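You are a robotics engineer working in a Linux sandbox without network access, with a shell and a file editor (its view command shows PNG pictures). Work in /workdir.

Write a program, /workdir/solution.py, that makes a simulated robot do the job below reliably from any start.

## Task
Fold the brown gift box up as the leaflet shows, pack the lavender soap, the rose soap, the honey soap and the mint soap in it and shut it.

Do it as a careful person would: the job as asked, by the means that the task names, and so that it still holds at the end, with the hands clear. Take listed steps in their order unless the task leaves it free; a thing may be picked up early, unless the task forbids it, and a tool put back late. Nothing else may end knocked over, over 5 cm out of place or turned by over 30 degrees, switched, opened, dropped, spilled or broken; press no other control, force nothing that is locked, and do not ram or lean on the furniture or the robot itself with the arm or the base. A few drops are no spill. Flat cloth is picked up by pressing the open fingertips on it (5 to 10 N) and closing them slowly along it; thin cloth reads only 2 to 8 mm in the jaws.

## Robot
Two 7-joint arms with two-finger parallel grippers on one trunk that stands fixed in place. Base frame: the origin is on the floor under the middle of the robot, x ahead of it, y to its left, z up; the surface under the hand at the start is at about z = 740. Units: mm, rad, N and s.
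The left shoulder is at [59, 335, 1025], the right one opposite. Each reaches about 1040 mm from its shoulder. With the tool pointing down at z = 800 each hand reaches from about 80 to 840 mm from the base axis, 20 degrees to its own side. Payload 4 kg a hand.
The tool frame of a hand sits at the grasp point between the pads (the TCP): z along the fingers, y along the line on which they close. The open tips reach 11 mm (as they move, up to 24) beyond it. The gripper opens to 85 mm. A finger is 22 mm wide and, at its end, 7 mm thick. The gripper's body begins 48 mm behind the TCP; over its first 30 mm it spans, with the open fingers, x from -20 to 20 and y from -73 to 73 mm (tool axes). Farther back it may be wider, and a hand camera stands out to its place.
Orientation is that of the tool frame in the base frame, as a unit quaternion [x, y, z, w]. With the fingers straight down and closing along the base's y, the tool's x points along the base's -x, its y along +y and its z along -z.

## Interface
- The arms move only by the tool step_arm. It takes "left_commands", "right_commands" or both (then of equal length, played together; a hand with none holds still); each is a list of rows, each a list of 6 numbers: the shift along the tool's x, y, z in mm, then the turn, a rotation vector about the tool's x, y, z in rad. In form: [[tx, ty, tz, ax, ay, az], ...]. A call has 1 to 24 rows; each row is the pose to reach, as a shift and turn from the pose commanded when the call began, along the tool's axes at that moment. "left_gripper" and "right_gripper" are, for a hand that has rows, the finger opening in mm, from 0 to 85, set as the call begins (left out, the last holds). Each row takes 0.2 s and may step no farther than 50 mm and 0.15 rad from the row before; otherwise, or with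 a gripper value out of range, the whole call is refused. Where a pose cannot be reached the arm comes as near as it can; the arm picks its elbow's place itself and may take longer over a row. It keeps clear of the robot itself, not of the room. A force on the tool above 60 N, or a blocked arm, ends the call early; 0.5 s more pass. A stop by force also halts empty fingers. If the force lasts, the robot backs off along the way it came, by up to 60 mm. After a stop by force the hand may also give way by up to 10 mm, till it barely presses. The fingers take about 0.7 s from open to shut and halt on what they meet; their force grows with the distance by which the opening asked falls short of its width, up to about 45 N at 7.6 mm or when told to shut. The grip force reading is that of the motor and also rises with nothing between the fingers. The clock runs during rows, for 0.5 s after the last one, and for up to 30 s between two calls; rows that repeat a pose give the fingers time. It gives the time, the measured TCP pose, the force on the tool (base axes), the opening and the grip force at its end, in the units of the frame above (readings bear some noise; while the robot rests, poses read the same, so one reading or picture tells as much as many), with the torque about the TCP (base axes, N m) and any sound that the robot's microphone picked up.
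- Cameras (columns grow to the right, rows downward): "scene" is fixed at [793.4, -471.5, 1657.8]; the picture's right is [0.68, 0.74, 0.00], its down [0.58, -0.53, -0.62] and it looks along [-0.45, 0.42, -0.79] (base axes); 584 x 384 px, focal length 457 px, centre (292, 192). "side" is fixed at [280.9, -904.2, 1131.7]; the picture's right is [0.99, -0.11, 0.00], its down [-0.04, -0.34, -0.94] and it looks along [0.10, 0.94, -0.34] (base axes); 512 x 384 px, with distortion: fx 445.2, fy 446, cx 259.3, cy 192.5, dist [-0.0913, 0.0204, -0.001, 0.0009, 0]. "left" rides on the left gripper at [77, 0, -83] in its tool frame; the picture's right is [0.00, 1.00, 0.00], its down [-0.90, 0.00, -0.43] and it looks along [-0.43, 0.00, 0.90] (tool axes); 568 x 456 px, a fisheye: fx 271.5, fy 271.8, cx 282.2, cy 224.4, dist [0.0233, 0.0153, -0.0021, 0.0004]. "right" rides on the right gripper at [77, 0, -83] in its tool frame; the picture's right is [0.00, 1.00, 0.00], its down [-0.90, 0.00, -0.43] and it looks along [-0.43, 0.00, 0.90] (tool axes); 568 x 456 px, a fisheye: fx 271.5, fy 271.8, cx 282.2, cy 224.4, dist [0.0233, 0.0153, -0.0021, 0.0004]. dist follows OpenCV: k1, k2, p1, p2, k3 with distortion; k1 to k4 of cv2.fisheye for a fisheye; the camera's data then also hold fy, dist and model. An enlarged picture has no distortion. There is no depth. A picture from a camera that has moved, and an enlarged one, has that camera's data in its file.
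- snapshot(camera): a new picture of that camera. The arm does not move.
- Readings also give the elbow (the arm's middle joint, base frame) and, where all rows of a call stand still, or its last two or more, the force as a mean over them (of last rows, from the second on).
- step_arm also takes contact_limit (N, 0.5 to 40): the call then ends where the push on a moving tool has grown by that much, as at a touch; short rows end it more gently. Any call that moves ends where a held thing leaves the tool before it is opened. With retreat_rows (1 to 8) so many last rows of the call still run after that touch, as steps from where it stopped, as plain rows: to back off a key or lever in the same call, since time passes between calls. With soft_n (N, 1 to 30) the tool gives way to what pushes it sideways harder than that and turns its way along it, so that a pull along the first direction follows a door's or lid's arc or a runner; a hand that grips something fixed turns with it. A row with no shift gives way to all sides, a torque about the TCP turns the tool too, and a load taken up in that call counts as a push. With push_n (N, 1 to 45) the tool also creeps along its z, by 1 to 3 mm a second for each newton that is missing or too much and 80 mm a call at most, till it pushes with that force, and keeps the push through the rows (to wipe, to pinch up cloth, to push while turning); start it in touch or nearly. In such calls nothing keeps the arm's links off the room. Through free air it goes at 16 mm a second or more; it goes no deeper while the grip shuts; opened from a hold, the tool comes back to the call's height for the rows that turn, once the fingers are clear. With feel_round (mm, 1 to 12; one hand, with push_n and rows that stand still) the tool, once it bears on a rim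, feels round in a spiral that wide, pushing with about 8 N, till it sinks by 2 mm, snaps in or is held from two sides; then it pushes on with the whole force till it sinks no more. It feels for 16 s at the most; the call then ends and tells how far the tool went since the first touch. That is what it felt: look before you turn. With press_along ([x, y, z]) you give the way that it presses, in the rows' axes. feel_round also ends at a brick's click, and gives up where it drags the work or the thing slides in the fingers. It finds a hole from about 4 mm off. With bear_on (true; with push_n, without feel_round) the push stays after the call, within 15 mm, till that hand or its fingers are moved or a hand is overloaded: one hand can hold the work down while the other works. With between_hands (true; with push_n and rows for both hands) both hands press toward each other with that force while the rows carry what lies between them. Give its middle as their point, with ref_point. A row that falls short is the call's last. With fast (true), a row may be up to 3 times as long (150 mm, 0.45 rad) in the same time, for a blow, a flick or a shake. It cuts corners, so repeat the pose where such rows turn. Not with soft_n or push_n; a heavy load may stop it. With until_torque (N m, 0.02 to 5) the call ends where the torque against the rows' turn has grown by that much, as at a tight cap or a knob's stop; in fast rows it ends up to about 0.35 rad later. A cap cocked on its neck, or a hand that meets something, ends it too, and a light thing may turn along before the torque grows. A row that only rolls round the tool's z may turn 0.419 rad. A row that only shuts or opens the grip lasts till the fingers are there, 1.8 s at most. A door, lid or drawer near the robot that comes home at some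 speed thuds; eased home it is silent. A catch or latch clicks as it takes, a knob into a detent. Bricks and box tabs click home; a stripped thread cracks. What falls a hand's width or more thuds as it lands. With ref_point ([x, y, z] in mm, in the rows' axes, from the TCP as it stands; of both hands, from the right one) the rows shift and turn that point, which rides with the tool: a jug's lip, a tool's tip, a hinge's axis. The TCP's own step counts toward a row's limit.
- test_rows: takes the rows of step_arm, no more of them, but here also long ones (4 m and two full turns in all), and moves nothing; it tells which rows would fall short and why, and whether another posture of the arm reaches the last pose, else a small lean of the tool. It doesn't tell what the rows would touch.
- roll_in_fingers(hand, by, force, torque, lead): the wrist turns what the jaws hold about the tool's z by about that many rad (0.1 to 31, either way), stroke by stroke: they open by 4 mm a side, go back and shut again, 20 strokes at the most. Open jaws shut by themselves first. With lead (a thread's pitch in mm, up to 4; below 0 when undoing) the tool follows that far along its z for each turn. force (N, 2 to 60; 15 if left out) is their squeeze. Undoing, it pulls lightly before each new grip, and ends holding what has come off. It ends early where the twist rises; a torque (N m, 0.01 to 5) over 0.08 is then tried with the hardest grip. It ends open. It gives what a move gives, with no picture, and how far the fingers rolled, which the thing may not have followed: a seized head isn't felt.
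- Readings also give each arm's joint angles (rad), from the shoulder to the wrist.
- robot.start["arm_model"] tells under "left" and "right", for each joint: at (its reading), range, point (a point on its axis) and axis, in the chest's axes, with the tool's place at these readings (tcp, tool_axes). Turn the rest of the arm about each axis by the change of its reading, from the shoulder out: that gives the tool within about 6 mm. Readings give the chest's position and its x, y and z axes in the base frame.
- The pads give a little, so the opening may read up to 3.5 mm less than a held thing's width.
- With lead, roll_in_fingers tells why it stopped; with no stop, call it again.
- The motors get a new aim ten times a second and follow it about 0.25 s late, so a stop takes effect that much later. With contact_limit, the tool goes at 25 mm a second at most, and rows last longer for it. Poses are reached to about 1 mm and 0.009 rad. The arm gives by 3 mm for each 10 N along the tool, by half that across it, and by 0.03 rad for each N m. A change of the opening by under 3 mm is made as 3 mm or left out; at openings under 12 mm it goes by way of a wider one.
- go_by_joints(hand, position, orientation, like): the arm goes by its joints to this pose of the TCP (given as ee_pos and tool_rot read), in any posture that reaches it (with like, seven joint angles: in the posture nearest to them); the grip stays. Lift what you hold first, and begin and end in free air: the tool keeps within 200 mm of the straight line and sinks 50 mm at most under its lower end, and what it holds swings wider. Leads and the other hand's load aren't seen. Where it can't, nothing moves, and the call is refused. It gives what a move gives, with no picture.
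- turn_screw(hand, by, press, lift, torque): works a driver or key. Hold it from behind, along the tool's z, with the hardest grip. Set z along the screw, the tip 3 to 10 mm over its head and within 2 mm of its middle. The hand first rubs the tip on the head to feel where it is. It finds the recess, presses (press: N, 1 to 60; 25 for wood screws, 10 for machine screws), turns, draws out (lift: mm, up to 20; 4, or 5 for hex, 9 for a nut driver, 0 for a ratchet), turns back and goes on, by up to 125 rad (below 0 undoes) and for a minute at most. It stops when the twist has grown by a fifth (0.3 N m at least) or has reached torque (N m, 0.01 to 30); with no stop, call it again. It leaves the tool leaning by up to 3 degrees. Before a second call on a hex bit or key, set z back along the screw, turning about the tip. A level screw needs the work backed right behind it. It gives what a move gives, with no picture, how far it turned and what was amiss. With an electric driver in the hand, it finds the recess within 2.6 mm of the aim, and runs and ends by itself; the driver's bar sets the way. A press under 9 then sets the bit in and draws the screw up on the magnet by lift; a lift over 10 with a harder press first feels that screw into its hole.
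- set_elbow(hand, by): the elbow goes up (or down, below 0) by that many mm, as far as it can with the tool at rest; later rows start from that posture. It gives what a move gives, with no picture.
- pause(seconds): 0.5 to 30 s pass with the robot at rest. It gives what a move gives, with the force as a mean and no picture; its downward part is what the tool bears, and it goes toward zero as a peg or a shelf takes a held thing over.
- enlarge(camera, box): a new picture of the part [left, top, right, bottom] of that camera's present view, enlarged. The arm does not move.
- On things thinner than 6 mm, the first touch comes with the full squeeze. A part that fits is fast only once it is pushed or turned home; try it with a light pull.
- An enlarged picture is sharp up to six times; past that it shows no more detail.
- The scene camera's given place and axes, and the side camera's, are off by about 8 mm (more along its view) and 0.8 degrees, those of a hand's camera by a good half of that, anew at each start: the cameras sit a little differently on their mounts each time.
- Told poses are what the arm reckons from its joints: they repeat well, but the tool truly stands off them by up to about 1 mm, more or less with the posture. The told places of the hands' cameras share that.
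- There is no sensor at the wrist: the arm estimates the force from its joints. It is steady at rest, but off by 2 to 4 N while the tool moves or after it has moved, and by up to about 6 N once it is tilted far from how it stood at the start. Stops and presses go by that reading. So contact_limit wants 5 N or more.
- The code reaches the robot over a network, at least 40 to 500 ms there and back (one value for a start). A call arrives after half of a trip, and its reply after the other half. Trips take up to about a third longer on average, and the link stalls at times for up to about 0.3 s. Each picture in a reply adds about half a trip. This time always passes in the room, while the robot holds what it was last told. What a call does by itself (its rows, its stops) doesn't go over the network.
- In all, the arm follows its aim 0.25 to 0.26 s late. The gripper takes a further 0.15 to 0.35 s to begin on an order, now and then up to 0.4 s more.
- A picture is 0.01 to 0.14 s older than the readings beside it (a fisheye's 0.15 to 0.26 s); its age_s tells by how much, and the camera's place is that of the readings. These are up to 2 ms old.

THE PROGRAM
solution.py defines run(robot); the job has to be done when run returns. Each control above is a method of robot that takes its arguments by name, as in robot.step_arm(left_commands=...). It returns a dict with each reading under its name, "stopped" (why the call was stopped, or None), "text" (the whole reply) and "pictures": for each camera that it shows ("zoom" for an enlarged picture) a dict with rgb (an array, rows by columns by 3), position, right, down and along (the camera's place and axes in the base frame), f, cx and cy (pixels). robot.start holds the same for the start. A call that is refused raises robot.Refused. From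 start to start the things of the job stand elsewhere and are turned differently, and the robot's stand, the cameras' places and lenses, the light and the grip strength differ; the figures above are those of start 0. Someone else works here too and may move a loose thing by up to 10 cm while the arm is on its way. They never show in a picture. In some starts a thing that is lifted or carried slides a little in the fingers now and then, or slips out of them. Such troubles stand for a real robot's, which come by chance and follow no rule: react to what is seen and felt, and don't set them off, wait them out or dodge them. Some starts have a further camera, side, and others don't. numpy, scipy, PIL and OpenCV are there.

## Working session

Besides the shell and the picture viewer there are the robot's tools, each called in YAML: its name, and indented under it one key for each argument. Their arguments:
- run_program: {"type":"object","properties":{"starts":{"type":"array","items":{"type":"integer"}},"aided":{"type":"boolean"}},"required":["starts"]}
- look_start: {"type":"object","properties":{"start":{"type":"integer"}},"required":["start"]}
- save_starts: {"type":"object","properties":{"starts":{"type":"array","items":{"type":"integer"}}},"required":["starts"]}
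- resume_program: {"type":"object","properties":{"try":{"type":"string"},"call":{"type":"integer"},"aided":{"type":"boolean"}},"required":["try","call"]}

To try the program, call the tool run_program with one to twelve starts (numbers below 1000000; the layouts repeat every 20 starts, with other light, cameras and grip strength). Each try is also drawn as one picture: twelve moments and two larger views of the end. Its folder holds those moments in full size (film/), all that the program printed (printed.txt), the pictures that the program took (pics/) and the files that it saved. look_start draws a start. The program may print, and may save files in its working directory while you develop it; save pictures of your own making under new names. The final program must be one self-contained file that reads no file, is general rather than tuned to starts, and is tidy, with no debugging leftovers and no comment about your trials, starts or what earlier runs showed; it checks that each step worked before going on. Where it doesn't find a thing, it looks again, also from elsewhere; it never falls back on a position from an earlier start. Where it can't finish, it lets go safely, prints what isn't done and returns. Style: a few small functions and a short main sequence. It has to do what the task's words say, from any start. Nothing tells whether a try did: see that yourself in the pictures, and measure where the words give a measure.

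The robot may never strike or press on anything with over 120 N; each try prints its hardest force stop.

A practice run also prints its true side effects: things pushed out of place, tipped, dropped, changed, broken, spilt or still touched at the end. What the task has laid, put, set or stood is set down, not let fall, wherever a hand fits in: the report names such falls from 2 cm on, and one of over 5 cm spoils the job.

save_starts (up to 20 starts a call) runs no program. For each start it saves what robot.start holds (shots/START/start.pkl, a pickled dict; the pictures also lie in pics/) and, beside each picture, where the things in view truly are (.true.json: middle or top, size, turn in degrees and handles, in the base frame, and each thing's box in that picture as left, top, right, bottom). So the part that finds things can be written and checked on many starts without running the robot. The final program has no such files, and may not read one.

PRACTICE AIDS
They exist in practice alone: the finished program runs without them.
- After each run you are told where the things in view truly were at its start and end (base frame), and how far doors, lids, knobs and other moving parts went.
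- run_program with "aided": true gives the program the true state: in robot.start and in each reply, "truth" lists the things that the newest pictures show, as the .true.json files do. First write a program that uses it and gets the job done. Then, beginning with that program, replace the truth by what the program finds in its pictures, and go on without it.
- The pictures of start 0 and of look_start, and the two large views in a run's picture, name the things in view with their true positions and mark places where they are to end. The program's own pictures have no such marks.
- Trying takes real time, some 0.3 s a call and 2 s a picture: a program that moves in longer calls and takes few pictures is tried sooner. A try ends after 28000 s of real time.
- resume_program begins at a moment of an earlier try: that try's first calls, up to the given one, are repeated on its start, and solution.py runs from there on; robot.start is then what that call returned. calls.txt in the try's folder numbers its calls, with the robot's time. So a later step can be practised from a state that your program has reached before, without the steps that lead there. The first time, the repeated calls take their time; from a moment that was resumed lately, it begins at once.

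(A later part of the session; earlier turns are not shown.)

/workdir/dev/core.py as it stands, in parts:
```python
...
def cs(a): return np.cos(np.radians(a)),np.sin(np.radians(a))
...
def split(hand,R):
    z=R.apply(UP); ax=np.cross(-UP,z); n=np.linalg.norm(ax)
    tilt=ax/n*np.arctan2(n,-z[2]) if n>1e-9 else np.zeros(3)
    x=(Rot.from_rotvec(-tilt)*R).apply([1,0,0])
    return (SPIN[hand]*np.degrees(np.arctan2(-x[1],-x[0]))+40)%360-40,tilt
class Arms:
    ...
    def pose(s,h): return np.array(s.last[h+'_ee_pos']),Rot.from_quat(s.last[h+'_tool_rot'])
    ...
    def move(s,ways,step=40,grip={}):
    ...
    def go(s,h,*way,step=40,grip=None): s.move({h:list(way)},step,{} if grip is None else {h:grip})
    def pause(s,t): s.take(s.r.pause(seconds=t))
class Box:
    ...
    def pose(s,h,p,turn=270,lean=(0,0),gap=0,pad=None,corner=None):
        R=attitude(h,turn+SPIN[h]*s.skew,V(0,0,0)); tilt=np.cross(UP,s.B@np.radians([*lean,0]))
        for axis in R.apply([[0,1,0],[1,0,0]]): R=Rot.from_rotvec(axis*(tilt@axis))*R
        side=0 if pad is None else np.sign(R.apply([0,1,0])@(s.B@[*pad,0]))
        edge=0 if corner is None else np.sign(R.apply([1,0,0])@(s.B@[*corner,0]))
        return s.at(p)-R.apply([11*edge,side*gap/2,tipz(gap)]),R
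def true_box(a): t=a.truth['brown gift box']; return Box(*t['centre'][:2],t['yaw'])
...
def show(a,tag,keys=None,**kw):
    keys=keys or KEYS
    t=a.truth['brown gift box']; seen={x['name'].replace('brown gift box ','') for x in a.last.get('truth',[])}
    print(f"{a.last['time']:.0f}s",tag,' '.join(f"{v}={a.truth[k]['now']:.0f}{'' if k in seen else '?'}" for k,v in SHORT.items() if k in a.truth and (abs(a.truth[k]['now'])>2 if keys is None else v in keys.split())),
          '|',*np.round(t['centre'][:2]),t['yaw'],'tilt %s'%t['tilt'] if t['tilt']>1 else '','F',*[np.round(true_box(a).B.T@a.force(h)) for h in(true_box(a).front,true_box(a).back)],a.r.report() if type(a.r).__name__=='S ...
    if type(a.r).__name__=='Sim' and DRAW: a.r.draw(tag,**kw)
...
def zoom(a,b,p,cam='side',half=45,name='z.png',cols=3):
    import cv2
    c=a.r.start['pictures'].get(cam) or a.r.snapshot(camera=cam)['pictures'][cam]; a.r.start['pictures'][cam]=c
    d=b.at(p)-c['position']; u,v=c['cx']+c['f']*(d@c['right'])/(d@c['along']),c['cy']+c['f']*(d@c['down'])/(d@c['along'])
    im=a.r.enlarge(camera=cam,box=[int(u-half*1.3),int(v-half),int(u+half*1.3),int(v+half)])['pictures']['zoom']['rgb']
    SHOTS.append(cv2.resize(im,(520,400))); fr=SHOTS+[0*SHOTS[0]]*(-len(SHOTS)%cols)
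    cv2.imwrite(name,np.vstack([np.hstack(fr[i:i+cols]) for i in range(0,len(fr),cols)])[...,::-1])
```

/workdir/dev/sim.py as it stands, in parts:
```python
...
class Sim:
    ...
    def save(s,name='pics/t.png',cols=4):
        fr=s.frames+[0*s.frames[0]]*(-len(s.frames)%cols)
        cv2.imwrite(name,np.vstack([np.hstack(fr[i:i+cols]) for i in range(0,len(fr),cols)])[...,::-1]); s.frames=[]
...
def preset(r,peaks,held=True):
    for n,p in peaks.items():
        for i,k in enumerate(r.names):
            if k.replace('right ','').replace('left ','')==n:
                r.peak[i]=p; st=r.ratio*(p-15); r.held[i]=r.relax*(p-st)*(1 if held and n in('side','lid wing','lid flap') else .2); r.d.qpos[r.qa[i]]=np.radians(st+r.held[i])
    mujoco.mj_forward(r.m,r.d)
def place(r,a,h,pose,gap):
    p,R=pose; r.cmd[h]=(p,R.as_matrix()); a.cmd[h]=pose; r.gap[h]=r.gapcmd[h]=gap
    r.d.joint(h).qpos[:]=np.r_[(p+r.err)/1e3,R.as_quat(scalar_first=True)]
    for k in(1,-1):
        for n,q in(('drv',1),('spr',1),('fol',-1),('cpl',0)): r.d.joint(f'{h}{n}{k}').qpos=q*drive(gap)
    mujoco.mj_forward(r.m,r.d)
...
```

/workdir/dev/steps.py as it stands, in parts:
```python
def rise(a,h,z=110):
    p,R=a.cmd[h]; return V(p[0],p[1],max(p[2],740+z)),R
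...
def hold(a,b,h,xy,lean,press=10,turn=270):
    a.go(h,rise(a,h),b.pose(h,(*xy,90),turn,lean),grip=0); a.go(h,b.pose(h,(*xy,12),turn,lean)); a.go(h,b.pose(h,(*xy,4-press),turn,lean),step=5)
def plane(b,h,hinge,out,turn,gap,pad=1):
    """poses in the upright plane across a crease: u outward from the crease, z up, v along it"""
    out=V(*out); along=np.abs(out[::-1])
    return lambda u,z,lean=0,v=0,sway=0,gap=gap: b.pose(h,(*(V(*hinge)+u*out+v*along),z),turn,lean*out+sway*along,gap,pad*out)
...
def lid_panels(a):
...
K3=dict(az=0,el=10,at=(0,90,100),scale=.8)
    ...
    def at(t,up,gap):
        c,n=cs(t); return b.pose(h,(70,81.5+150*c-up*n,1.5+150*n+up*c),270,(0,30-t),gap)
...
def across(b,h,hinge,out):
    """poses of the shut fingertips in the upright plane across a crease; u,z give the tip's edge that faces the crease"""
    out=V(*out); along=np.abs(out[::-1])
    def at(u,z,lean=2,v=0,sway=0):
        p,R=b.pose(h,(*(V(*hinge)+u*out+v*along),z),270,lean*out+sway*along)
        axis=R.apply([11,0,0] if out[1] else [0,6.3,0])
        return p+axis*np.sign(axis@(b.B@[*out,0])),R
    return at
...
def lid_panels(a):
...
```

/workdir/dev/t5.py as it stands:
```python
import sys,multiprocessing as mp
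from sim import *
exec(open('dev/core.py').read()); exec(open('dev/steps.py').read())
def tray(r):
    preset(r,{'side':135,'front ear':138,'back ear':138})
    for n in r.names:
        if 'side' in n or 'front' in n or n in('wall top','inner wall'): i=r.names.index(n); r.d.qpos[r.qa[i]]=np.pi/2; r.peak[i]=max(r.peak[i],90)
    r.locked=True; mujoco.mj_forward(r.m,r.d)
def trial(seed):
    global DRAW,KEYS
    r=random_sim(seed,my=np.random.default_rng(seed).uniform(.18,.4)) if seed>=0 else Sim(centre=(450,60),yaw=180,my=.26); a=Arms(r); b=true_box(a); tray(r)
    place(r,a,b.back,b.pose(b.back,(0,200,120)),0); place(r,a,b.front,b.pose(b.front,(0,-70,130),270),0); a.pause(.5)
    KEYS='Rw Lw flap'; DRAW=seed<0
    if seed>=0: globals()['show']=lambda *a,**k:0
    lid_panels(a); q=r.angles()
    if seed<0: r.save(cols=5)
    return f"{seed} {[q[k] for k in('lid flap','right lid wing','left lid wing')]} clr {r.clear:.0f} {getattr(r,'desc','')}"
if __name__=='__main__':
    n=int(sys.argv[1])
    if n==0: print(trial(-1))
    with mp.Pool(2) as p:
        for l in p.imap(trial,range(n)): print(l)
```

```bash
cd /workdir; cat > dev/r1.py <<'E'
def run(robot):
    global KEYS
    a=Arms(robot); b=Box(458,103,176); h,k=b.front,b.back
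    KEYS='fw top in'; at=plane(b,h,(0,-81.6),(0,-1),270,0)
    a.cmd[k]=b.pose(k,(76.5,35,14),270,(0,28),0); a.pause(.5); b=true_box(a); at=plane(b,h,(0,-81.6),(0,-1),270,0)
    a.go(h,at(-5,70,0),at(-5,60,0))
    for z in(53,50,47,44): a.go(h,at(-5,z,0),step=4); show(a,f'seat{z}')
    a.go(h,at(-5,110,0)); a.go(k,*[a.cmd[k]]*3,grip=30); a.go(k,b.pose(k,(76.5,70,90),270,(0,28),0)); show(a,'free')
    KEYS='Rw Lw flap'; lid_panels(a); zoom(a,b,(0,150,30),'scene',70)
E
cat dev/core.py dev/steps.py dev/r1.py > solution.py
```

```text
(no output)
```

resume_program:
  try: "028_start0"
  call: 106
  aided: true

```text
start 0: the program ran to its end; ended at 322 s after 50 calls; force stops 0; side effects: gift box lid is still touched; picture: runs/029_start0/film.png
truly, at the start (base frame, mm): brown gift box middle [520.0, 71.0, 741.0], turned 173.0 degrees; lavender soap middle [348.0, 447.0, 749.0], turned -146.0 degrees; brown gift box inside top [520.0, 69.0, 743.0], turned 173.0 degrees; rose soap middle [494.0, 432.0, 749.0], turned -138.0 degrees; honey soap middle [382.0, -273.0, 749.0], turned -62.0 degrees; mint soap middle [422.0, -401.0, 749.0], turned 173.0 degrees; brown gift box lid middle [496.0, -137.0, 741.0], turned to 0.0 degrees (shut 90.0, open 0.0); brown gift box left lid wing middle [586.0, -151.0, 741.0], turned to 0.0 degrees (shut 90.0, open 0.0); brown gift box back wall middle [507.0, -35.0, 741.0], turned to -0.0 degrees (shut 90.0, open 0.0); brown gift box left back ear middle [609.0, -47.0, 741.0], turned to 0.0 degrees (shut 90.0, open 0.0); brown gift box lid flap middle [484.0, -233.0, 741.0], turned to 0.0 degrees (shut 90.0, open 0.0); brown gift box right lid wing middle [404.0, -129.0, 741.0], turned to 0.0 degrees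 (shut 90.0, open 0.0); brown gift box inner wall middle [539.0, 235.0, 741.0], turned to 0.0 degrees (shut 90.0, open 0.0); brown gift box wall top middle [535.0, 206.0, 741.0], turned to -0.0 degrees (shut 90.0, open 0.0); brown gift box right back ear middle [406.0, -23.0, 741.0], turned to 0.0 degrees (shut 90.0, open 0.0); brown gift box front wall middle [532.0, 178.0, 741.0], turned to -0.0 degrees (shut 90.0, open 0.0)
truly, at the end (base frame, mm): brown gift box middle [452.0, 106.0, 742.0], turned -171.0 degrees; lavender soap middle [348.0, 447.0, 749.0], turned -146.0 degrees; brown gift box inside top [452.0, 104.0, 743.0], turned -171.0 degrees; rose soap middle [494.0, 432.0, 749.0], turned -138.0 degrees; honey soap middle [382.0, -273.0, 749.0], turned -62.0 degrees; mint soap middle [422.0, -401.0, 749.0], turned 173.0 degrees; brown gift box lid middle [486.0, -101.0, 741.0], turned to 0.0 degrees (shut 90.0, open 0.0); brown gift box back wall middle [469.0, 0.0, 741.0], turned to -0.0 degrees (shut 90.0, open 0.0); brown gift box right lid wing middle [396.0, -119.0, 746.0], turned to 12.2 degrees (shut 90.0, open 0.0); brown gift box left lid wing middle [553.0, -93.0, 761.0], turned to 102.4 degrees (shut 90.0, open 0.0); brown gift box right back ear middle [417.0, 13.0, 767.0], turned to 74.4 degrees (shut 90.0, open 0.0); brown gift box lid flap middle [498.0, -173.0, 762.0], turned to 99.7 degrees (shut 90.0, open 0.0); brown gift box left back ear middle [515.0, 28.0, 767.0], turned to 72.9 degrees (shut 90.0, open 0.0); brown gift box right side middle [376.0, 93.0, 767.0], turned to 89.6 degrees (shut 90.0, open 0.0); brown gift box left side middle [527.0, 118.0, 767.0], turned to 89.1 degrees (shut 90.0, open 0.0); brown gift box inner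 wall middle [439.0, 179.0, 768.0], turned to 91.5 degrees (shut 90.0, open 0.0)
truly, parts that move: brown gift box lid turns from 90 (shut) to 0 (open) degrees: 0 at the start, 0 to 0 on the way, 0 at the end; brown gift box left lid wing turns from 90 (shut) to 0 (open) degrees: 0 at the start, 0 to 171.7 on the way, 102.4 at the end; brown gift box back wall turns from 90 (shut) to 0 (open) degrees: -0 at the start, -0 to 0.5 on the way, -0 at the end; brown gift box left back ear turns from 90 (shut) to 0 (open) degrees: 0 at the start, 0 to 73 on the way, 72.9 at the end; brown gift box lid flap turns from 90 (shut) to 0 (open) degrees: 0 at the start, 0 to 167.7 on the way, 99.7 at the end; brown gift box right lid wing turns from 90 (shut) to 0 (open) degrees: 0 at the start, 0 to 40.9 on the way, 12.2 at the end; brown gift box inner wall turns from 90 (shut) to 0 (open) degrees: 0 at the start, 0 to 108.3 on the way, 91.5 at the end; brown gift box wall top turns from 90 (shut) to 0 (open) degrees: -0 at the start, -0 to 96.9 on the way, 87.7 at the end
   NOTE ['heard: click, click'] None
206s seat53 fw=90 top=81 in=98 | 460.0 103.0 176.0  F [ 2. -1.  8.] [-2. -1. 12.] 
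207s seat50 fw=90 top=81 in=98 | 460.0 103.0 176.0  F [ 2. -3. 12.] [-2. -2. 12.] 
208s seat47 fw=90 top=83 in=96 | 460.0 103.0 176.0  F [ 4. -3. 17.] [-2. -2. 12.] 
209s seat44 fw=90 top=87 in=92 | 460.0 103.0 176.0  F [ 6. -2. 24.] [-2. -1. 11.] 
213s free fw=89 top=88 in=92 | 460.0 103.0 176.0  F [-0. -2.  2.] [-2. -2. -2.] 
225s bite Rw=0 Lw=0 flap=-0 | 463.0 104.0 176.0  F [  7. -10.  29.] [-1. 18.  5.] 
227s lift Rw=0 Lw=0 flap=46 | 463.0 105.0 176.0  F [  7. -11.  29.] [ 2. 15. 10.] 
229s rel Rw=0 Lw=0 flap=19 | 464.0 104.0 176.0  F [  6. -10.  30.] [-1. -2. -1.] 
236s over Rw=0 Lw=0 flap=168 | 464.0 104.0 176.0  F [  6. -10.  29.] [-2. -1. -0.] 
249s done Rw=0 Lw=0 flap=100 | 464.0 104.0 176.0  F [  6. -10.  29.] [-1. -2. -3.] 
259s bite Rw=-0 Lw=0 flap=100 | 469.0 101.0 176.0  F [-2. -1. 21.] [13.  0.  7.] 
262s lift Rw=41 Lw=0 flap=100 | 470.0 101.0 177.0  F [-3.  0. 20.] [10. -0.  2.] 
264s rel Rw=16 Lw=0 flap=100 | 470.0 101.0 177.0  F [-3. -0. 21.] [-2. -1. -0.] 
   NOTE ['right hand out of reach, approached as far as the arm can: row 4 (row 4: joint 4 at its end (1 is at the shoulder); short by 8.0 mm and 0.07 rad)'] None
   NOTE ['right hand out of reach, approached as far as the arm can: row 3 (row 3: joint 4 at its end (1 is at the shoulder); short by 8.0 mm and 0.035 rad)'] None
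270s over Rw=16 Lw=0 flap=100 | 469.0 101.0 177.0  F [-3.  0. 21.] [-0. -1. -3.] 
284s done Rw=12 Lw=0 flap=100 | 456.0 109.0 -169.0  F [-6. -4. 23.] [-1. -2. -3.] 
296s bite Rw=12 Lw=2 flap=100 | 451.0 106.0 -171.0  F [ 9. -5. 30.] [-19.   0.   1.] 
298s lift Rw=12 Lw=48 flap=100 | 451.0 106.0 -171.0  F [ 9. -5. 29.] [-12.   2.   2.] 
300s rel Rw=12 Lw=20 flap=100 | 451.0 106.0 -171.0  F [ 9. -5. 29.] [-2. -1. -2.] 
307s over Rw=12 Lw=171 flap=100 | 451.0 106.0 -171.0  F [ 9. -4. 29.] [-3. -1.  2.] 
319s done Rw=12 Lw=102 flap=100 | 452.0 106.0 -171.0  F [ 8. -4. 28.] [-2.  0. -2.]
```

```bash
cd /workdir
cat >> dev/steps.py <<'E'
def pitched(b,y,deg):
    """the box frame turned about the line across the table at y"""
    import copy
    c=copy.copy(b); R=Rot.from_rotvec(b.B@[np.radians(deg)*np.linalg.det(b.B),0,0]); p=b.at((0,y,0))
    return lambda pose:(p+R.apply(pose[0]-p),R*pose[1])
def grab(a,b,h,y,sway,z=26):
    at=lambda z,gap: b.pose(h,(76.5,y+(z-26)*np.tan(np.radians(sway)),z),270,(0,sway),gap)
    a.go(h,rise(a,h),at(90,40),grip=40); a.go(h,at(z+4,40),step=20); a.go(h,*[at(z,0)]*3,grip=0)
    return at
def back_wall(a):
    b=true_box(a); h,k=b.back,b.front; at=across(b,h,(0,81.5),(0,1))
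    a.go(h,rise(a,h),at(232,90,35),grip=0); a.go(h,at(228,12,35))
    wall=grab(a,b,k,-35,-35); show(a,'grab',**K3)
    a.go(k,pitched(b,-83,4.5)(wall(26,0)),step=5); show(a,'tip',**K3)
    a.go(h,at(192,12,35),step=10); a.go(k,wall(26,0),wall(22,0),step=5); show(a,'under',**K3)
    arc=lambda t,r,l: at(r*cs(t)[0]+1.5*cs(t)[1],1.5+r*cs(t)[1],l)
    for p in((20,188,35),(45,186,35),(70,184,25),(92,182,15)): a.go(h,arc(*p),step=12); show(a,f'wall{p[0]}',**K3)
    a.pause(8)
def shut(a,b):
    h,k=b.back,b.front; at=across(b,h,(0,81.5),(0,1))
    def arc(t,r=130,lean=15): c,n=cs(90+t); return at(r*c+1.5*n,52.5+r*n-1.5*c,lean)
    for t in(15,30,40): a.go(h,arc(t),step=10); show(a,f'lid{t}',**K3)
    p,R=a.cmd[k]; a.go(k,*[(p,R)]*3,grip=30); a.go(k,(p-R.apply([0,0,70]),R),step=20); show(a,'free',**K3)
    for t in(50,60,70,76,82,88,92): a.go(h,arc(t),step=8); show(a,f'lid{t}',**K3)
    a.pause(8); zoom(a,b,(0,0,40),'scene',45)
    a.go(h,arc(85),arc(75),arc(50),step=8); a.pause(1); show(a,'off',**K3); zoom(a,b,(0,0,40),'scene',45)
E
cat > dev/t4.py <<'E'
exec(open('dev/t5.py').read().split("def trial")[0])
r=Sim(centre=(450,60),yaw=180,my=.26); a=Arms(r); b=true_box(a); tray(r); preset(r,{'lid wing':170,'lid flap':168})
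place(r,a,b.back,b.pose(b.back,(0,340,130)),0); place(r,a,b.front,b.pose(b.front,(0,-70,130),270),0); a.pause(.5)
KEYS='bw lid Rw Lw flap Lbe'; zoom=lambda *a:0
back_wall(a); shut(a,b); r.save(cols=5)
E
python dev/t4.py | cut -c1-260; tail -2 runs/029_start0/calls.txt
```

```text
8s grab Lbe=70 bw=-0 lid=-0 Rw=101 Lw=101 flap=100 | 449.0 59.0 -179.8  F [ 0. -2. 14.] [0. 0. 2.] touch {'right:pad>table': 1, 'left:link>wall top': 20, 'left:pad>right side': 31} clear 99 
9s tip Lbe=70 bw=-2 lid=-1 Rw=101 Lw=101 flap=100 | 449.0 59.0 -179.7 tilt 4.5 F [ 0. -3. 13.] [0. 0. 2.] touch {'right:pad>table': 1, 'left:pad>right side': 23, 'left:link>wall top': 20} clear 99 
11s under Lbe=70 bw=5 lid=4 Rw=101 Lw=101 flap=100 | 449.0 58.0 -179.6  F [ 0. -6. 27.] [-0.  1.  2.] touch {'right:pad>table': 2, 'left:pad>right side': 23, 'left:link>wall top': 21, 'right:pad>lid flap': 0, 'right:pad>lid': 1} clear 99 
12s wall20 Lbe=70 bw=11 lid=16 Rw=101 Lw=101 flap=100 | 449.0 58.0 -179.5  F [ 0. -5. 26.] [-0.  1. -1.] touch {'right:pad>table': 2, 'left:pad>right side': 24, 'left:link>wall top': 24, 'right:pad>lid': 3} clear 99 
14s wall45 Lbe=70 bw=10 lid=46 Rw=101 Lw=101 flap=100 | 449.0 58.0 -179.5  F [ 0. -4. 25.] [-0.  1. -1.] touch {'left:pad>right side': 25, 'left:link>wall top': 24, 'right:pad>lid': 2} clear 99 
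17s wall70 Lbe=70 bw=-1 lid=28 Rw=101 Lw=101 flap=100 | 449.0 58.0 -179.8  F [ 1. -3. 23.] [ 0.  0. -0.] touch {'left:pad>right side': 36, 'left:link>wall top': 27, 'right:pad>lid': 2} clear 99 
19s wall92 Lbe=70 bw=-1 lid=28 Rw=101 Lw=101 flap=100 | 449.0 57.0 -179.9  F [ 1. -2. 22.] [ 0.  0. -0.] touch {'left:pad>right side': 24, 'left:link>wall top': 27} clear 99 
28s lid15 Lbe=70 bw=-1 lid=28 Rw=101 Lw=101 flap=100 | 450.0 58.0 -179.1 tilt 1.8 F [ 1.  0. 18.] [0. 0. 0.] touch {'left:pad>right side': 39, 'left:link>wall top': 27} clear 99 
29s lid30 Lbe=70 bw=-1 lid=28 Rw=101 Lw=101 flap=100 | 450.0 58.0 -179.0 tilt 2.1 F [ 1.  0. 17.] [0. 0. 0.] touch {'left:pad>right side': 38, 'left:link>wall top': 24} clear 79 
31s lid40 Lbe=70 bw=-1 lid=28 Rw=101 Lw=101 flap=100 | 450.0 58.0 -179.0 tilt 2.3 F [ 1.  0. 17.] [0. 0. 0.] touch {'left:pad>right side': 38, 'left:link>wall top': 24} clear 64 
33s free Lbe=70 bw=-0 lid=28 Rw=101 Lw=101 flap=100 | 451.0 59.0 -179.3  F [0. 0. 0.] [-0.  0.  0.] touch {'left:pad>right side': 23, 'left:link>wall top': 18} clear 64 
34s lid50 Lbe=70 bw=-0 lid=28 Rw=101 Lw=101 flap=100 | 451.0 58.0 -179.3  F [-0. -0.  0.] [0. 0. 0.] touch {} clear 75 
36s lid60 Lbe=70 bw=-0 lid=28 Rw=101 Lw=101 flap=100 | 451.0 58.0 -179.3  F [0. 0. 0.] [0. 0. 0.] touch {} clear 58 
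37s lid70 Lbe=70 bw=-0 lid=28 Rw=101 Lw=101 flap=100 | 451.0 58.0 -179.3  F [0. 0. 0.] [0. 0. 0.] touch {} clear 46 
38s lid76 Lbe=70 bw=-0 lid=28 Rw=101 Lw=101 flap=100 | 451.0 58.0 -179.3  F [0. 0. 0.] [0. 0. 0.] touch {} clear 43 
39s lid82 Lbe=70 bw=-0 lid=28 Rw=101 Lw=101 flap=100 | 451.0 57.0 -179.3  F [0. 0. 0.] [0. 0. 0.] touch {} clear 43 
40s lid88 Lbe=70 bw=-0 lid=28 Rw=101 Lw=101 flap=100 | 451.0 57.0 -179.3  F [0. 0. 0.] [0. 0. 0.] touch {} clear 39 
41s lid92 Lbe=70 bw=-0 lid=28 Rw=101 Lw=101 flap=100 | 451.0 57.0 -179.3  F [0. 0. 0.] [0. 0. 0.] touch {} clear 35 
53s off Lbe=70 bw=-0 lid=28 Rw=101 Lw=101 flap=100 | 451.0 53.0 -179.3  F [0. 0. 0.] [ 0. -0. -0.] touch {} clear 35 
155 321.4 s snapshot
156 321.6 s enlarge
```

View /workdir/pics/t.png

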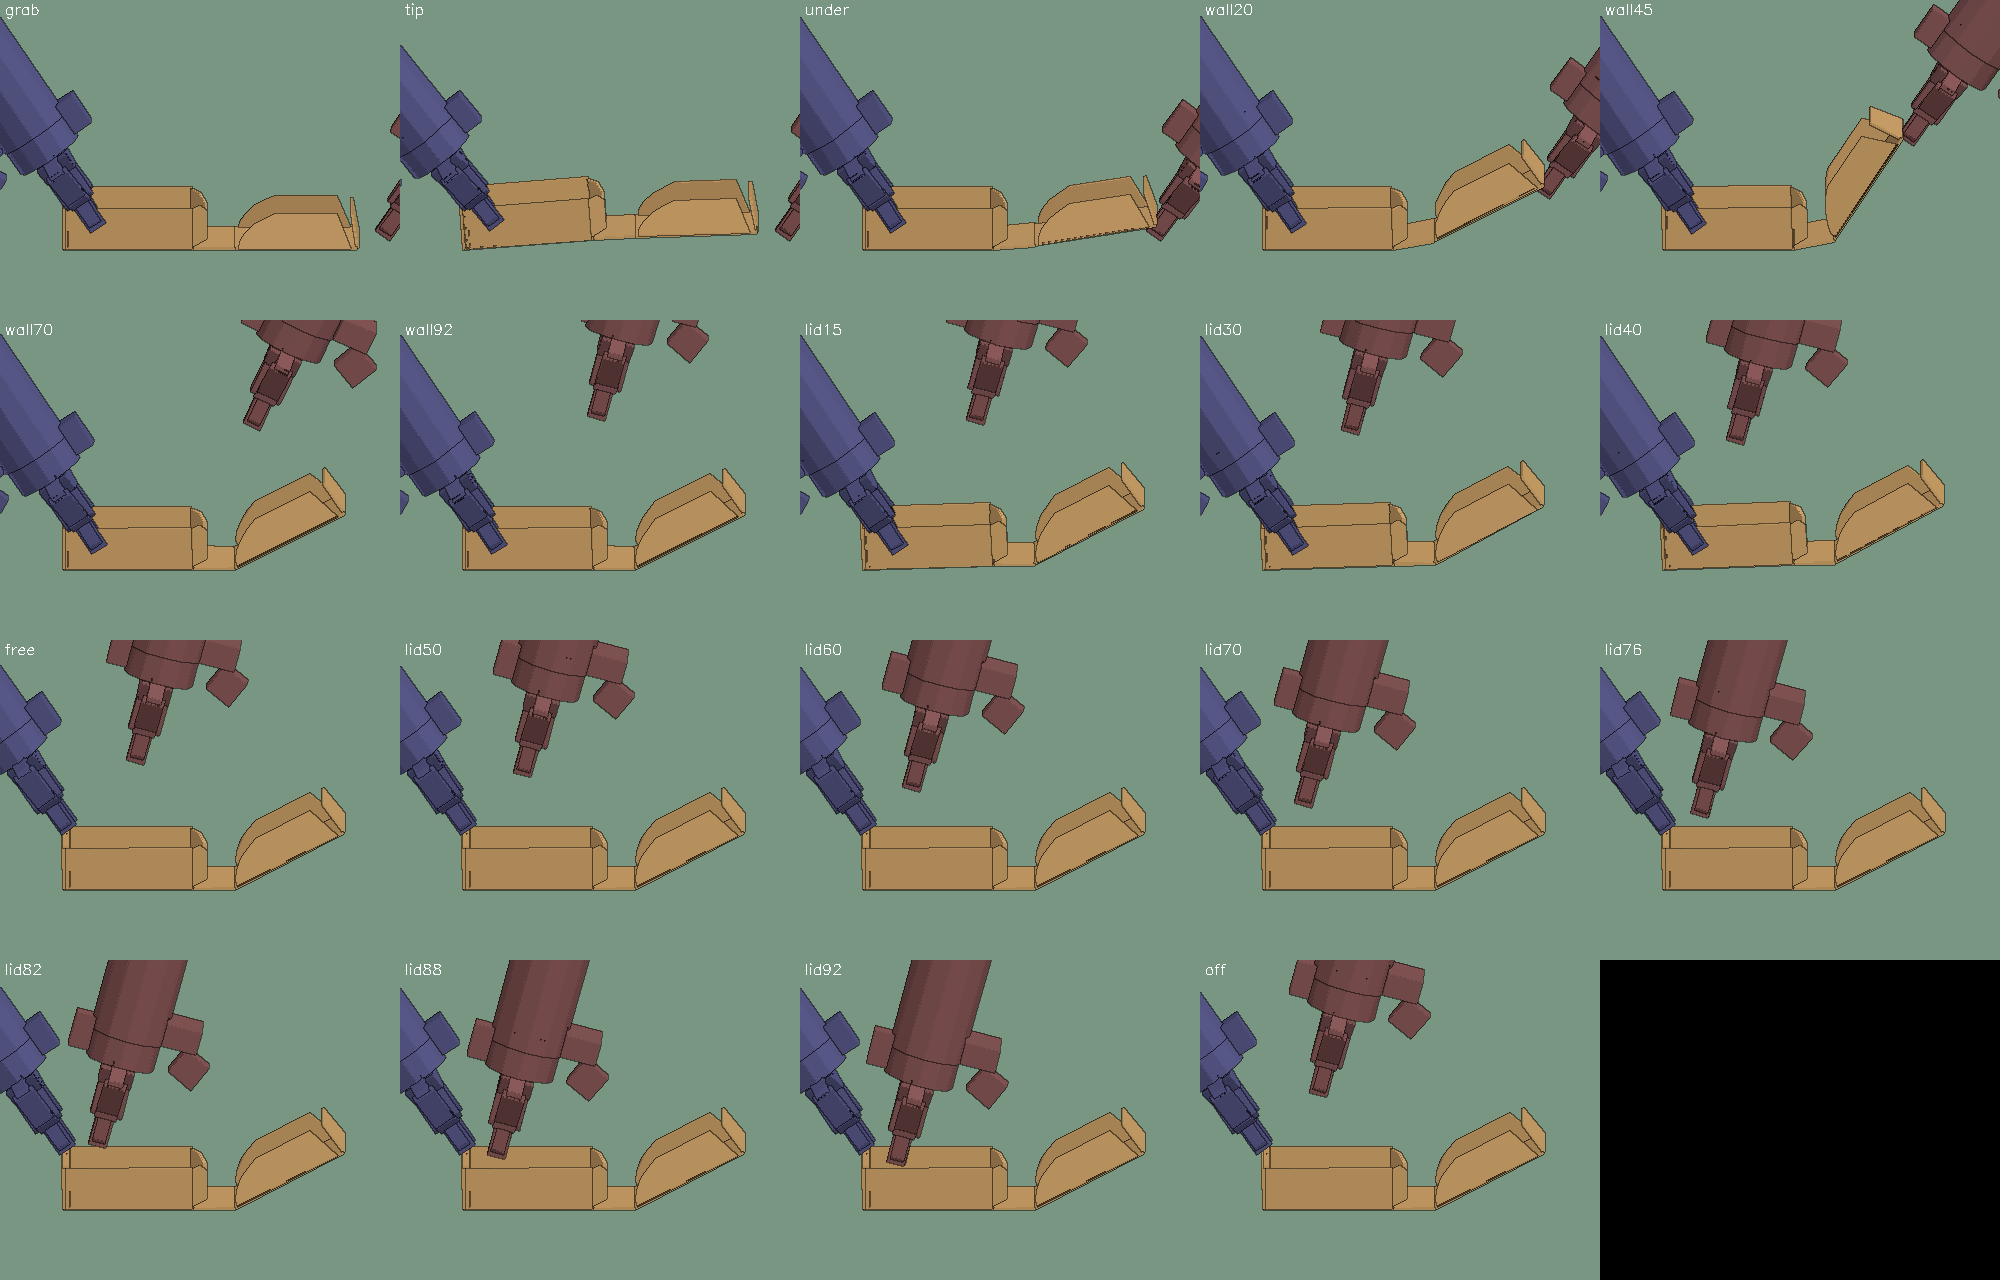

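```bash
cd /workdir; cat >> dev/steps.py <<'E'
def back_wall(a):
    b=true_box(a); h=b.back; hold(a,b,b.front,(30,-15),(0,-26),10)
    def at(t,up,gap):
        c,n=cs(t); return b.pose(h,(-72,81.5+130*c-up*n,1.5+130*n+up*c),270,(0,42-t),gap)
    a.go(h,rise(a,h),at(0,80,50),grip=50); a.go(h,at(0,18,50),step=20); a.go(h,*[at(0,16,0)]*3,grip=0); show(a,'wing',**K3)
    a.go(h,*[at(t,16,0) for t in range(10,91,10)],step=12); show(a,'raised',**K3); a.pause(8)
    a.go(h,*[at(t,16,0) for t in(80,70,60,52)],step=12); a.go(h,*[at(52,16,40)]*3,grip=40); a.go(h,at(52,70,40),step=20); show(a,'let go',**K3)
    a.move({k:[rise(a,k,230)] for k in SPIN})
def shut(a):
    b=true_box(a); h,k=b.back,b.front; at=across(b,h,(0,81.5),(0,1))
    wall=grab(a,b,k,-15,-30); a.go(k,wall(23,0)); show(a,'grab',**K3)
    back=lambda t,l,r=170: at(r*cs(t)[0]+1.5*cs(t)[1],1.5+r*cs(t)[1],l)
    a.go(h,at(175,230,45),back(30,45),grip=0)
    for p in((45,45),(60,40),(75,30),(90,20)): a.go(h,back(*p),step=12); show(a,f'wall{p[0]}',**K3)
    def arc(t,r=119,lean=15): c,n=cs(90+t); return at(r*c+1.5*n,52.5+r*n-1.5*c,lean)
    for t in(15,30,40): a.go(h,arc(t),step=10); show(a,f'lid{t}',**K3)
    p,R=a.cmd[k]; a.go(k,*[(p,R)]*3,grip=30); a.go(k,(p-R.apply([0,0,150]),R),step=20); show(a,'free',**K3)
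    for t in(50,60,70,76,82,86,90): a.go(h,arc(t),step=8); show(a,f'lid{t}',**K3)
    a.pause(8); zoom(a,b,(0,0,40),'scene',45)
    a.go(h,arc(85),arc(75),arc(50),step=8); a.pause(1); show(a,'off',**K3); zoom(a,b,(0,0,40),'scene',45)
E
sed -i 's/shut(a,b)/shut(a)/' dev/t4.py; python dev/t4.py | cut -c1-260
```

```text
9s wing Lbe=70 bw=0 lid=-0 Rw=101 Lw=90 flap=100 | 450.0 60.0 179.9  F [ 0. -0. 45.] [1. 0. 0.] touch {'left:pad>base': 24, 'right:pad>left lid wing': 22} clear 99 
16s raised Lbe=74 bw=17 lid=83 Rw=101 Lw=88 flap=88 | 452.0 64.0 -176.2 tilt 6.1 F [-0. -4. 66.] [ -8.  11. -15.] touch {'left:pad>base': 72, 'right:pad>left lid wing': 37, 'right:link>lid flap': 5, 'right:coup>lid flap': 6} clear 16 ('left:wrist', 'right:wris
29s let go Lbe=75 bw=14 lid=43 Rw=101 Lw=101 flap=100 | 444.0 56.0 177.8  F [ 5.  3. 45.] [-0.  0. -0.] touch {'left:pad>base': 54, 'right:pad>left lid wing': 53, 'right:coup>lid flap': 3, 'right:fol>lid flap': 2, 'right:link>lid flap': 21} clear 13 ('left:wri
36s grab Lbe=75 bw=14 lid=43 Rw=101 Lw=101 flap=100 | 446.0 49.0 179.5  F [-0. -3. 10.] [-0. -0.  0.] touch {'left:pad>base': 28, 'left:pad>right side': 22} clear 66 
40s wall45 Lbe=76 bw=15 lid=44 Rw=101 Lw=101 flap=100 | 446.0 49.0 179.5  F [-0. -2.  8.] [ 0.  0. -0.] touch {'left:pad>right side': 22} clear 99 
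41s wall60 Lbe=76 bw=15 lid=62 Rw=101 Lw=101 flap=100 | 446.0 48.0 179.5  F [ 0. -2.  7.] [ 0.  0. -0.] touch {'left:pad>right side': 22, 'right:pad>lid': 1} clear 99 
43s wall75 Lbe=76 bw=16 lid=78 Rw=101 Lw=101 flap=100 | 446.0 48.0 179.5  F [ 0. -2.  7.] [ 0.  1. -0.] touch {'left:pad>right side': 22, 'right:pad>lid': 1} clear 99 
44s wall90 Lbe=90 bw=24 lid=83 Rw=102 Lw=102 flap=101 | 446.0 48.0 179.5  F [-0. -2.  6.] [0. 1. 2.] touch {'left:pad>right side': 22, 'right:pad>lid': 1, 'right:pad>lid flap': 4} clear 99 
46s lid15 Lbe=112 bw=33 lid=84 Rw=112 Lw=114 flap=100 | 446.0 48.0 179.5  F [-0. -2.  6.] [0. 1. 3.] touch {'left:pad>right side': 23, 'right:pad>lid flap': 5, 'right:pad>lid': 5} clear 85 
47s lid30 Lbe=119 bw=39 lid=89 Rw=126 Lw=128 flap=100 | 447.0 48.0 179.4  F [-1. -1.  5.] [1. 1. 2.] touch {'left:pad>right side': 23, 'right:pad>lid': 5} clear 62 
48s lid40 Lbe=122 bw=42 lid=94 Rw=132 Lw=133 flap=100 | 447.0 48.0 179.4  F [-1. -1.  5.] [1. 0. 2.] touch {'left:pad>right side': 22, 'right:pad>lid': 3} clear 48 
52s free Lbe=123 bw=33 lid=101 Rw=130 Lw=130 flap=100 | 449.0 51.0 179.5  F [ 0.  0. -0.] [-1. -0.  3.] touch {'left:pad>right side': 14, 'right:pad>lid': 4} clear 48 
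53s lid50 Lbe=131 bw=34 lid=107 Rw=132 Lw=132 flap=100 | 450.0 51.0 179.6  F [ 0.  0. -0.] [-0. -0.  3.] touch {'right:pad>lid': 4} clear 72 
54s lid60 Lbe=152 bw=39 lid=111 Rw=122 Lw=122 flap=100 | 452.0 52.0 179.5  F [ 0.  0. -0.] [-0. -0.  3.] touch {'right:pad>lid': 5} clear 66 
55s lid70 Lbe=168 bw=40 lid=118 Rw=110 Lw=110 flap=100 | 454.0 53.0 179.5  F [ 0.  0. -0.] [-0. -0.  2.] touch {'right:pad>lid': 3} clear 52 
56s lid76 Lbe=171 bw=46 lid=118 Rw=109 Lw=109 flap=100 | 454.0 53.0 179.4  F [ 0.  0. -0.] [-0. -0.  2.] touch {'right:pad>lid': 4} clear 45 
57s lid82 Lbe=174 bw=52 lid=118 Rw=108 Lw=108 flap=100 | 456.0 54.0 179.3  F [ 0.  0. -0.] [-0. -1.  2.] touch {'right:pad>lid': 4} clear 41 
58s lid86 Lbe=176 bw=57 lid=118 Rw=107 Lw=107 flap=99 | 457.0 53.0 179.3  F [ 0.  0. -0.] [-0. -1.  2.] touch {'right:pad>lid': 4} clear 41 
59s lid90 Lbe=176 bw=61 lid=118 Rw=106 Lw=106 flap=99 | 457.0 50.0 179.4  F [ 0.  0. -0.] [-0. -1.  2.] touch {'right:pad>lid': 2} clear 41 
71s off Lbe=151 bw=45 lid=99 Rw=116 Lw=116 flap=100 | 460.0 50.0 179.0  F [ 0.  0. -0.] [-0.  0.  1.] touch {'right:pad>lid': 2} clear 41 
```

View /workdir/pics/t.png

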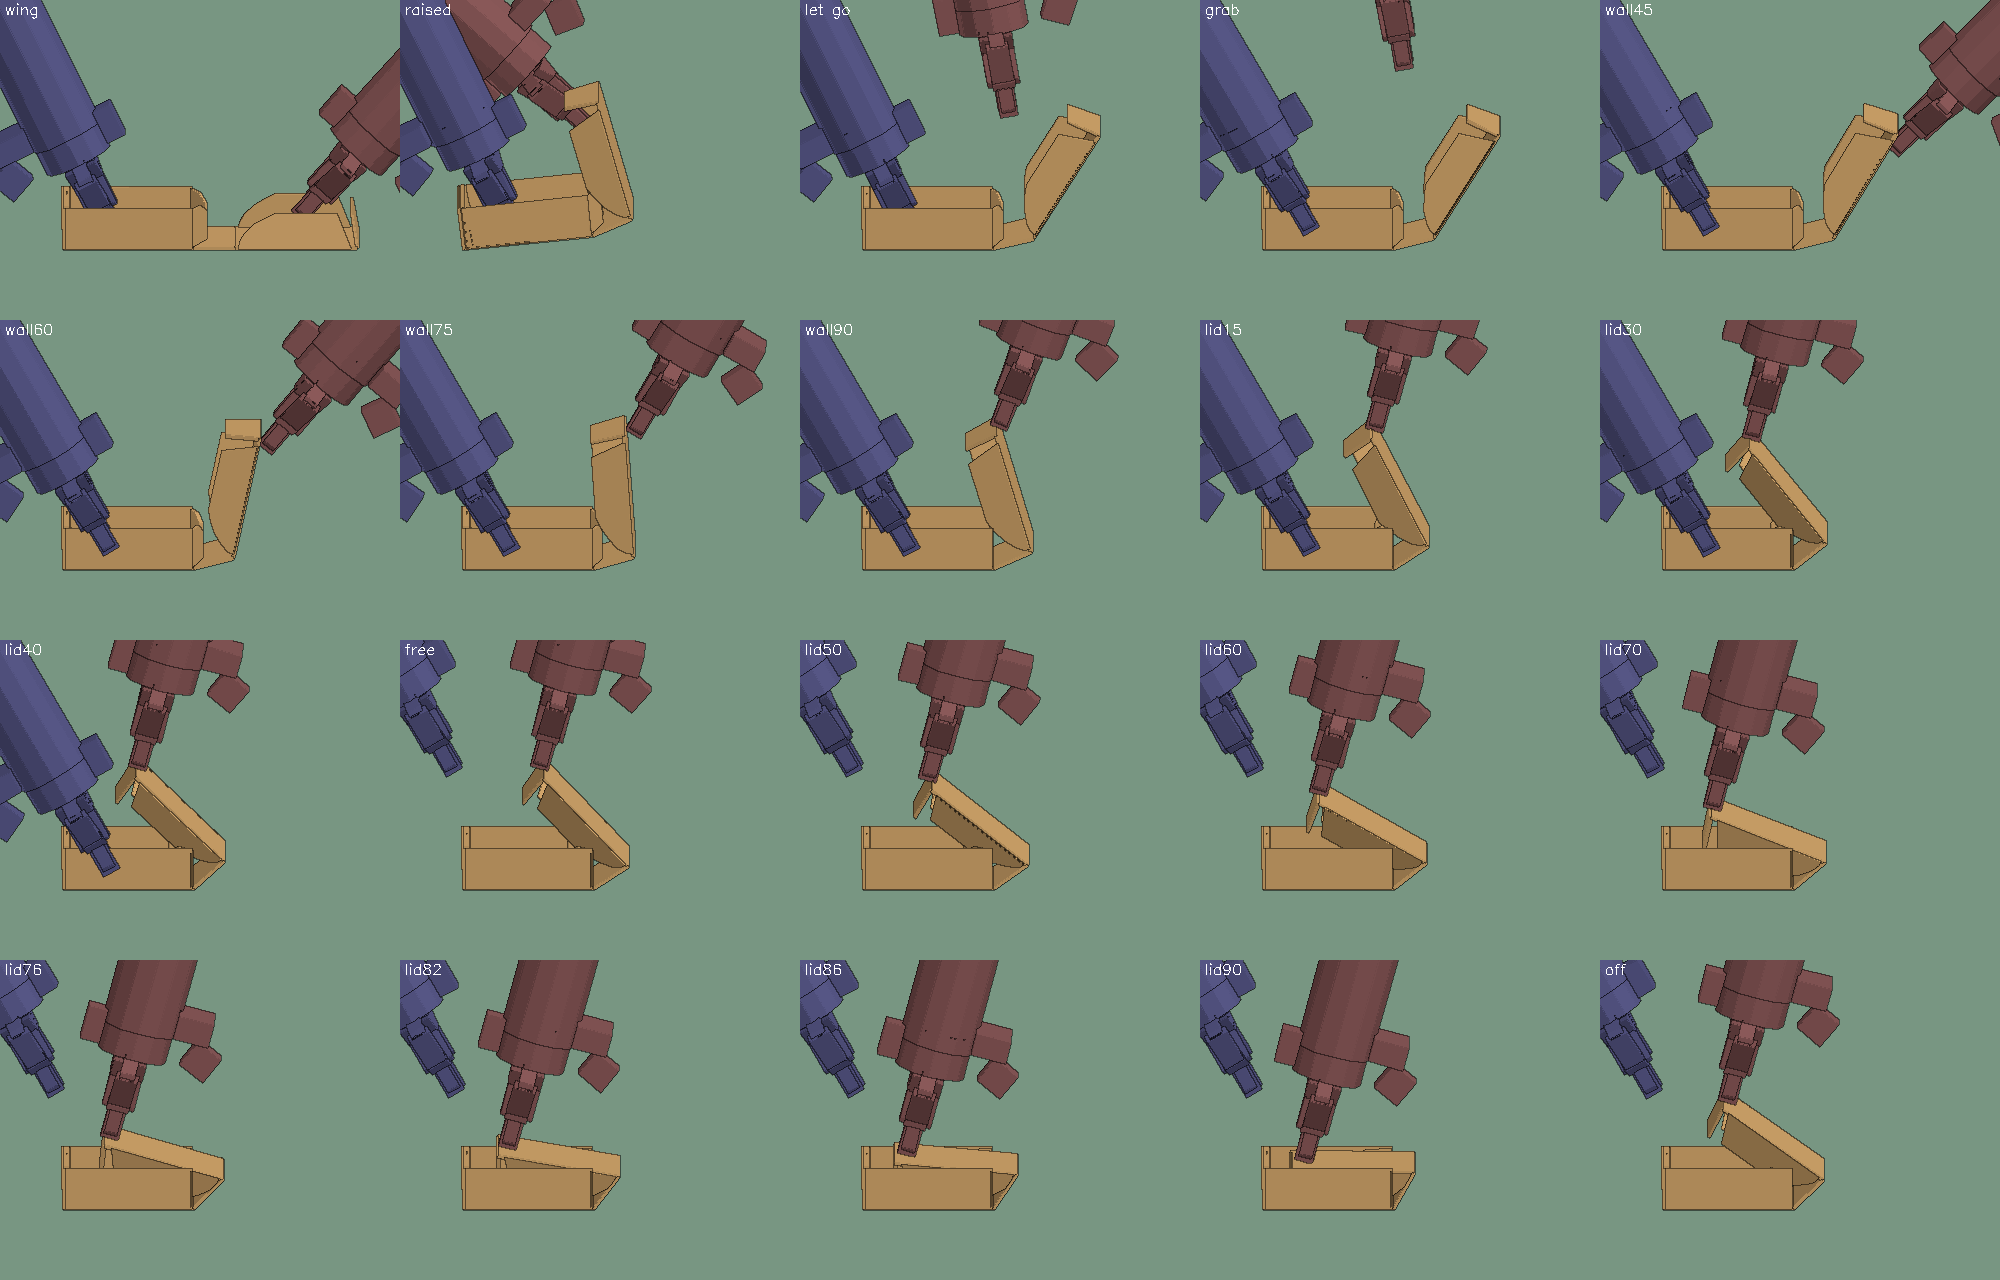

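```bash
cd /workdir
sed -i "s/n in('side','lid wing','lid flap')/n in('side','lid wing','lid flap','back ear')/" dev/sim.py; sed -i "s/'back ear':138/'back ear':166/" dev/t5.py; python dev/t4.py | cut -c1-260
```

```text
9s wing Lbe=98 bw=-0 lid=0 Rw=101 Lw=90 flap=100 | 450.0 60.0 179.9  F [ 0. -0. 45.] [1. 0. 0.] touch {'left:pad>base': 27, 'right:pad>left lid wing': 29} clear 99 
16s raised Lbe=98 bw=87 lid=5 Rw=101 Lw=90 flap=100 | 450.0 60.0 179.8  F [ 0.  0. 45.] [ 1.  1. -2.] touch {'left:pad>base': 27, 'right:pad>left lid wing': 29} clear 9 ('left:wrist', 'right:wrist')
29s let go Lbe=98 bw=43 lid=-1 Rw=101 Lw=101 flap=100 | 450.0 60.0 -179.7  F [ 0.  0. 45.] [ 0.  0. -0.] touch {'left:pad>base': 31, 'right:pad>left lid wing': 26} clear 9 ('left:wrist', 'right:wrist')
36s grab Lbe=98 bw=43 lid=-1 Rw=101 Lw=101 flap=100 | 452.0 49.0 -178.0  F [ 1. -3.  9.] [-0.  0.  0.] touch {'left:pad>base': 22, 'left:pad>right side': 24} clear 66 
40s wall45 Lbe=98 bw=71 lid=-38 Rw=101 Lw=101 flap=105 | 452.0 75.0 -176.5 tilt 2.8 F [ -1. -24.   7.] [-6. 22. 17.] touch {'left:pad>right side': 41, 'right:pad>lid flap': 29} clear 99 
41s wall60 Lbe=98 bw=90 lid=-45 Rw=101 Lw=101 flap=100 | 453.0 78.0 -176.3 tilt 3.9 F [ -2. -20.   5.] [-6. 19. 23.] touch {'left:pad>right side': 58, 'right:pad>lid flap': 37} clear 99 
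43s wall75 Lbe=105 bw=91 lid=-34 Rw=101 Lw=101 flap=112 | 453.0 85.0 -175.5 tilt 2.0 F [ -2. -25.  -3.] [-6. 28. 45.] touch {'left:pad>right side': 49, 'right:pad>lid flap': 58} clear 99 
44s wall90 Lbe=108 bw=91 lid=-18 Rw=101 Lw=101 flap=163 | 455.0 83.0 -176.2  F [ -5. -19.  -8.] [-4. 26. 93.] touch {'left:pad>right side': 51, 'right:pad>lid flap': 74, 'right:pad>lid': 14} clear 99 
46s lid15 Lbe=102 bw=62 lid=48 Rw=103 Lw=103 flap=100 | 452.0 70.0 -177.8 tilt 1.1 F [-0. -0. -0.] [0. 0. 0.] touch {'left:pad>right side': 47, 'right:pad>lid': 45, 'right:pad>lid flap': 55} clear 83 
47s lid30 Lbe=114 bw=69 lid=52 Rw=101 Lw=102 flap=100 | 452.0 70.0 -178.1  F [ 0. -1. -1.] [-0.  1.  1.] touch {'left:pad>right side': 25, 'right:pad>lid': 2} clear 63 
48s lid40 Lbe=127 bw=73 lid=55 Rw=111 Lw=115 flap=97 | 452.0 71.0 -178.7  F [ 1. -5. -1.] [-1.  6.  8.] touch {'left:pad>right side': 32, 'right:pad>lid': 12, 'left:block>lid flap': 8} clear 57 
52s free Lbe=98 bw=62 lid=50 Rw=101 Lw=101 flap=100 | 457.0 118.0 -178.4  F [-0.  0. -0.] [-0.  0.  0.] touch {'left:pad>right side': 15, 'right:pad>lid': 10, 'left:block>lid flap': 7, 'left:block>right lid wing': 2} clear 48 
53s lid50 Lbe=99 bw=62 lid=49 Rw=101 Lw=101 flap=100 | 457.0 141.0 -178.6  F [-0.  0. -0.] [0. 0. 0.] touch {'right:pad>lid': 1} clear 72 
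54s lid60 Lbe=98 bw=58 lid=47 Rw=101 Lw=101 flap=100 | 458.0 170.0 -179.1  F [ 0. -0. -0.] [0. 0. 0.] touch {'right:pad>lid': 1} clear 66 
55s lid70 Lbe=98 bw=53 lid=53 Rw=99 Lw=101 flap=100 | 452.0 187.0 -172.8  F [ 0. -1.  1.] [-0.  1.  0.] touch {'right:pad>lid': 8, 'left:pad>right lid wing': 2, 'left:back>lid flap': 5} clear 52 
56s lid76 Lbe=98 bw=49 lid=54 Rw=97 Lw=101 flap=100 | 446.0 199.0 -166.6  F [ 0. -1.  1.] [-0.  1.  0.] touch {'right:pad>lid': 6, 'left:pad>right lid wing': 2, 'left:back>lid flap': 1} clear 45 
57s lid82 Lbe=98 bw=49 lid=52 Rw=96 Lw=101 flap=100 | 434.0 208.0 -158.8  F [-0. -0.  1.] [-0.  0.  0.] touch {'right:pad>lid': 1, 'left:pad>right lid wing': 2, 'left:back>lid flap': 0} clear 41 
58s lid86 Lbe=98 bw=47 lid=54 Rw=100 Lw=101 flap=100 | 429.0 211.0 -156.0  F [-0. -0.  0.] [-0.  0.  1.] touch {'left:pad>right lid wing': 1, 'right:block>lid flap': 2, 'right:pad>lid': 0, 'right:block>lid': 1, 'left:back>lid flap': 0} clear 41 
59s lid90 Lbe=98 bw=41 lid=65 Rw=101 Lw=101 flap=90 | 422.0 216.0 -152.7 tilt 5.1 F [ 0. -1. -1.] [-1.  1.  4.] touch {'right:block>lid': 4, 'left:pad>right lid wing': 0, 'left:back>lid flap': 1, 'right:pad>lid': 2} clear 42 
71s off Lbe=98 bw=50 lid=46 Rw=100 Lw=101 flap=100 | 424.0 216.0 -152.2  F [-0.  0. -0.] [ 0. -0. -0.] touch {'right:block>lid': 4, 'left:back>lid flap': 1, 'left:pad>right lid wing': 2} clear 41 
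```

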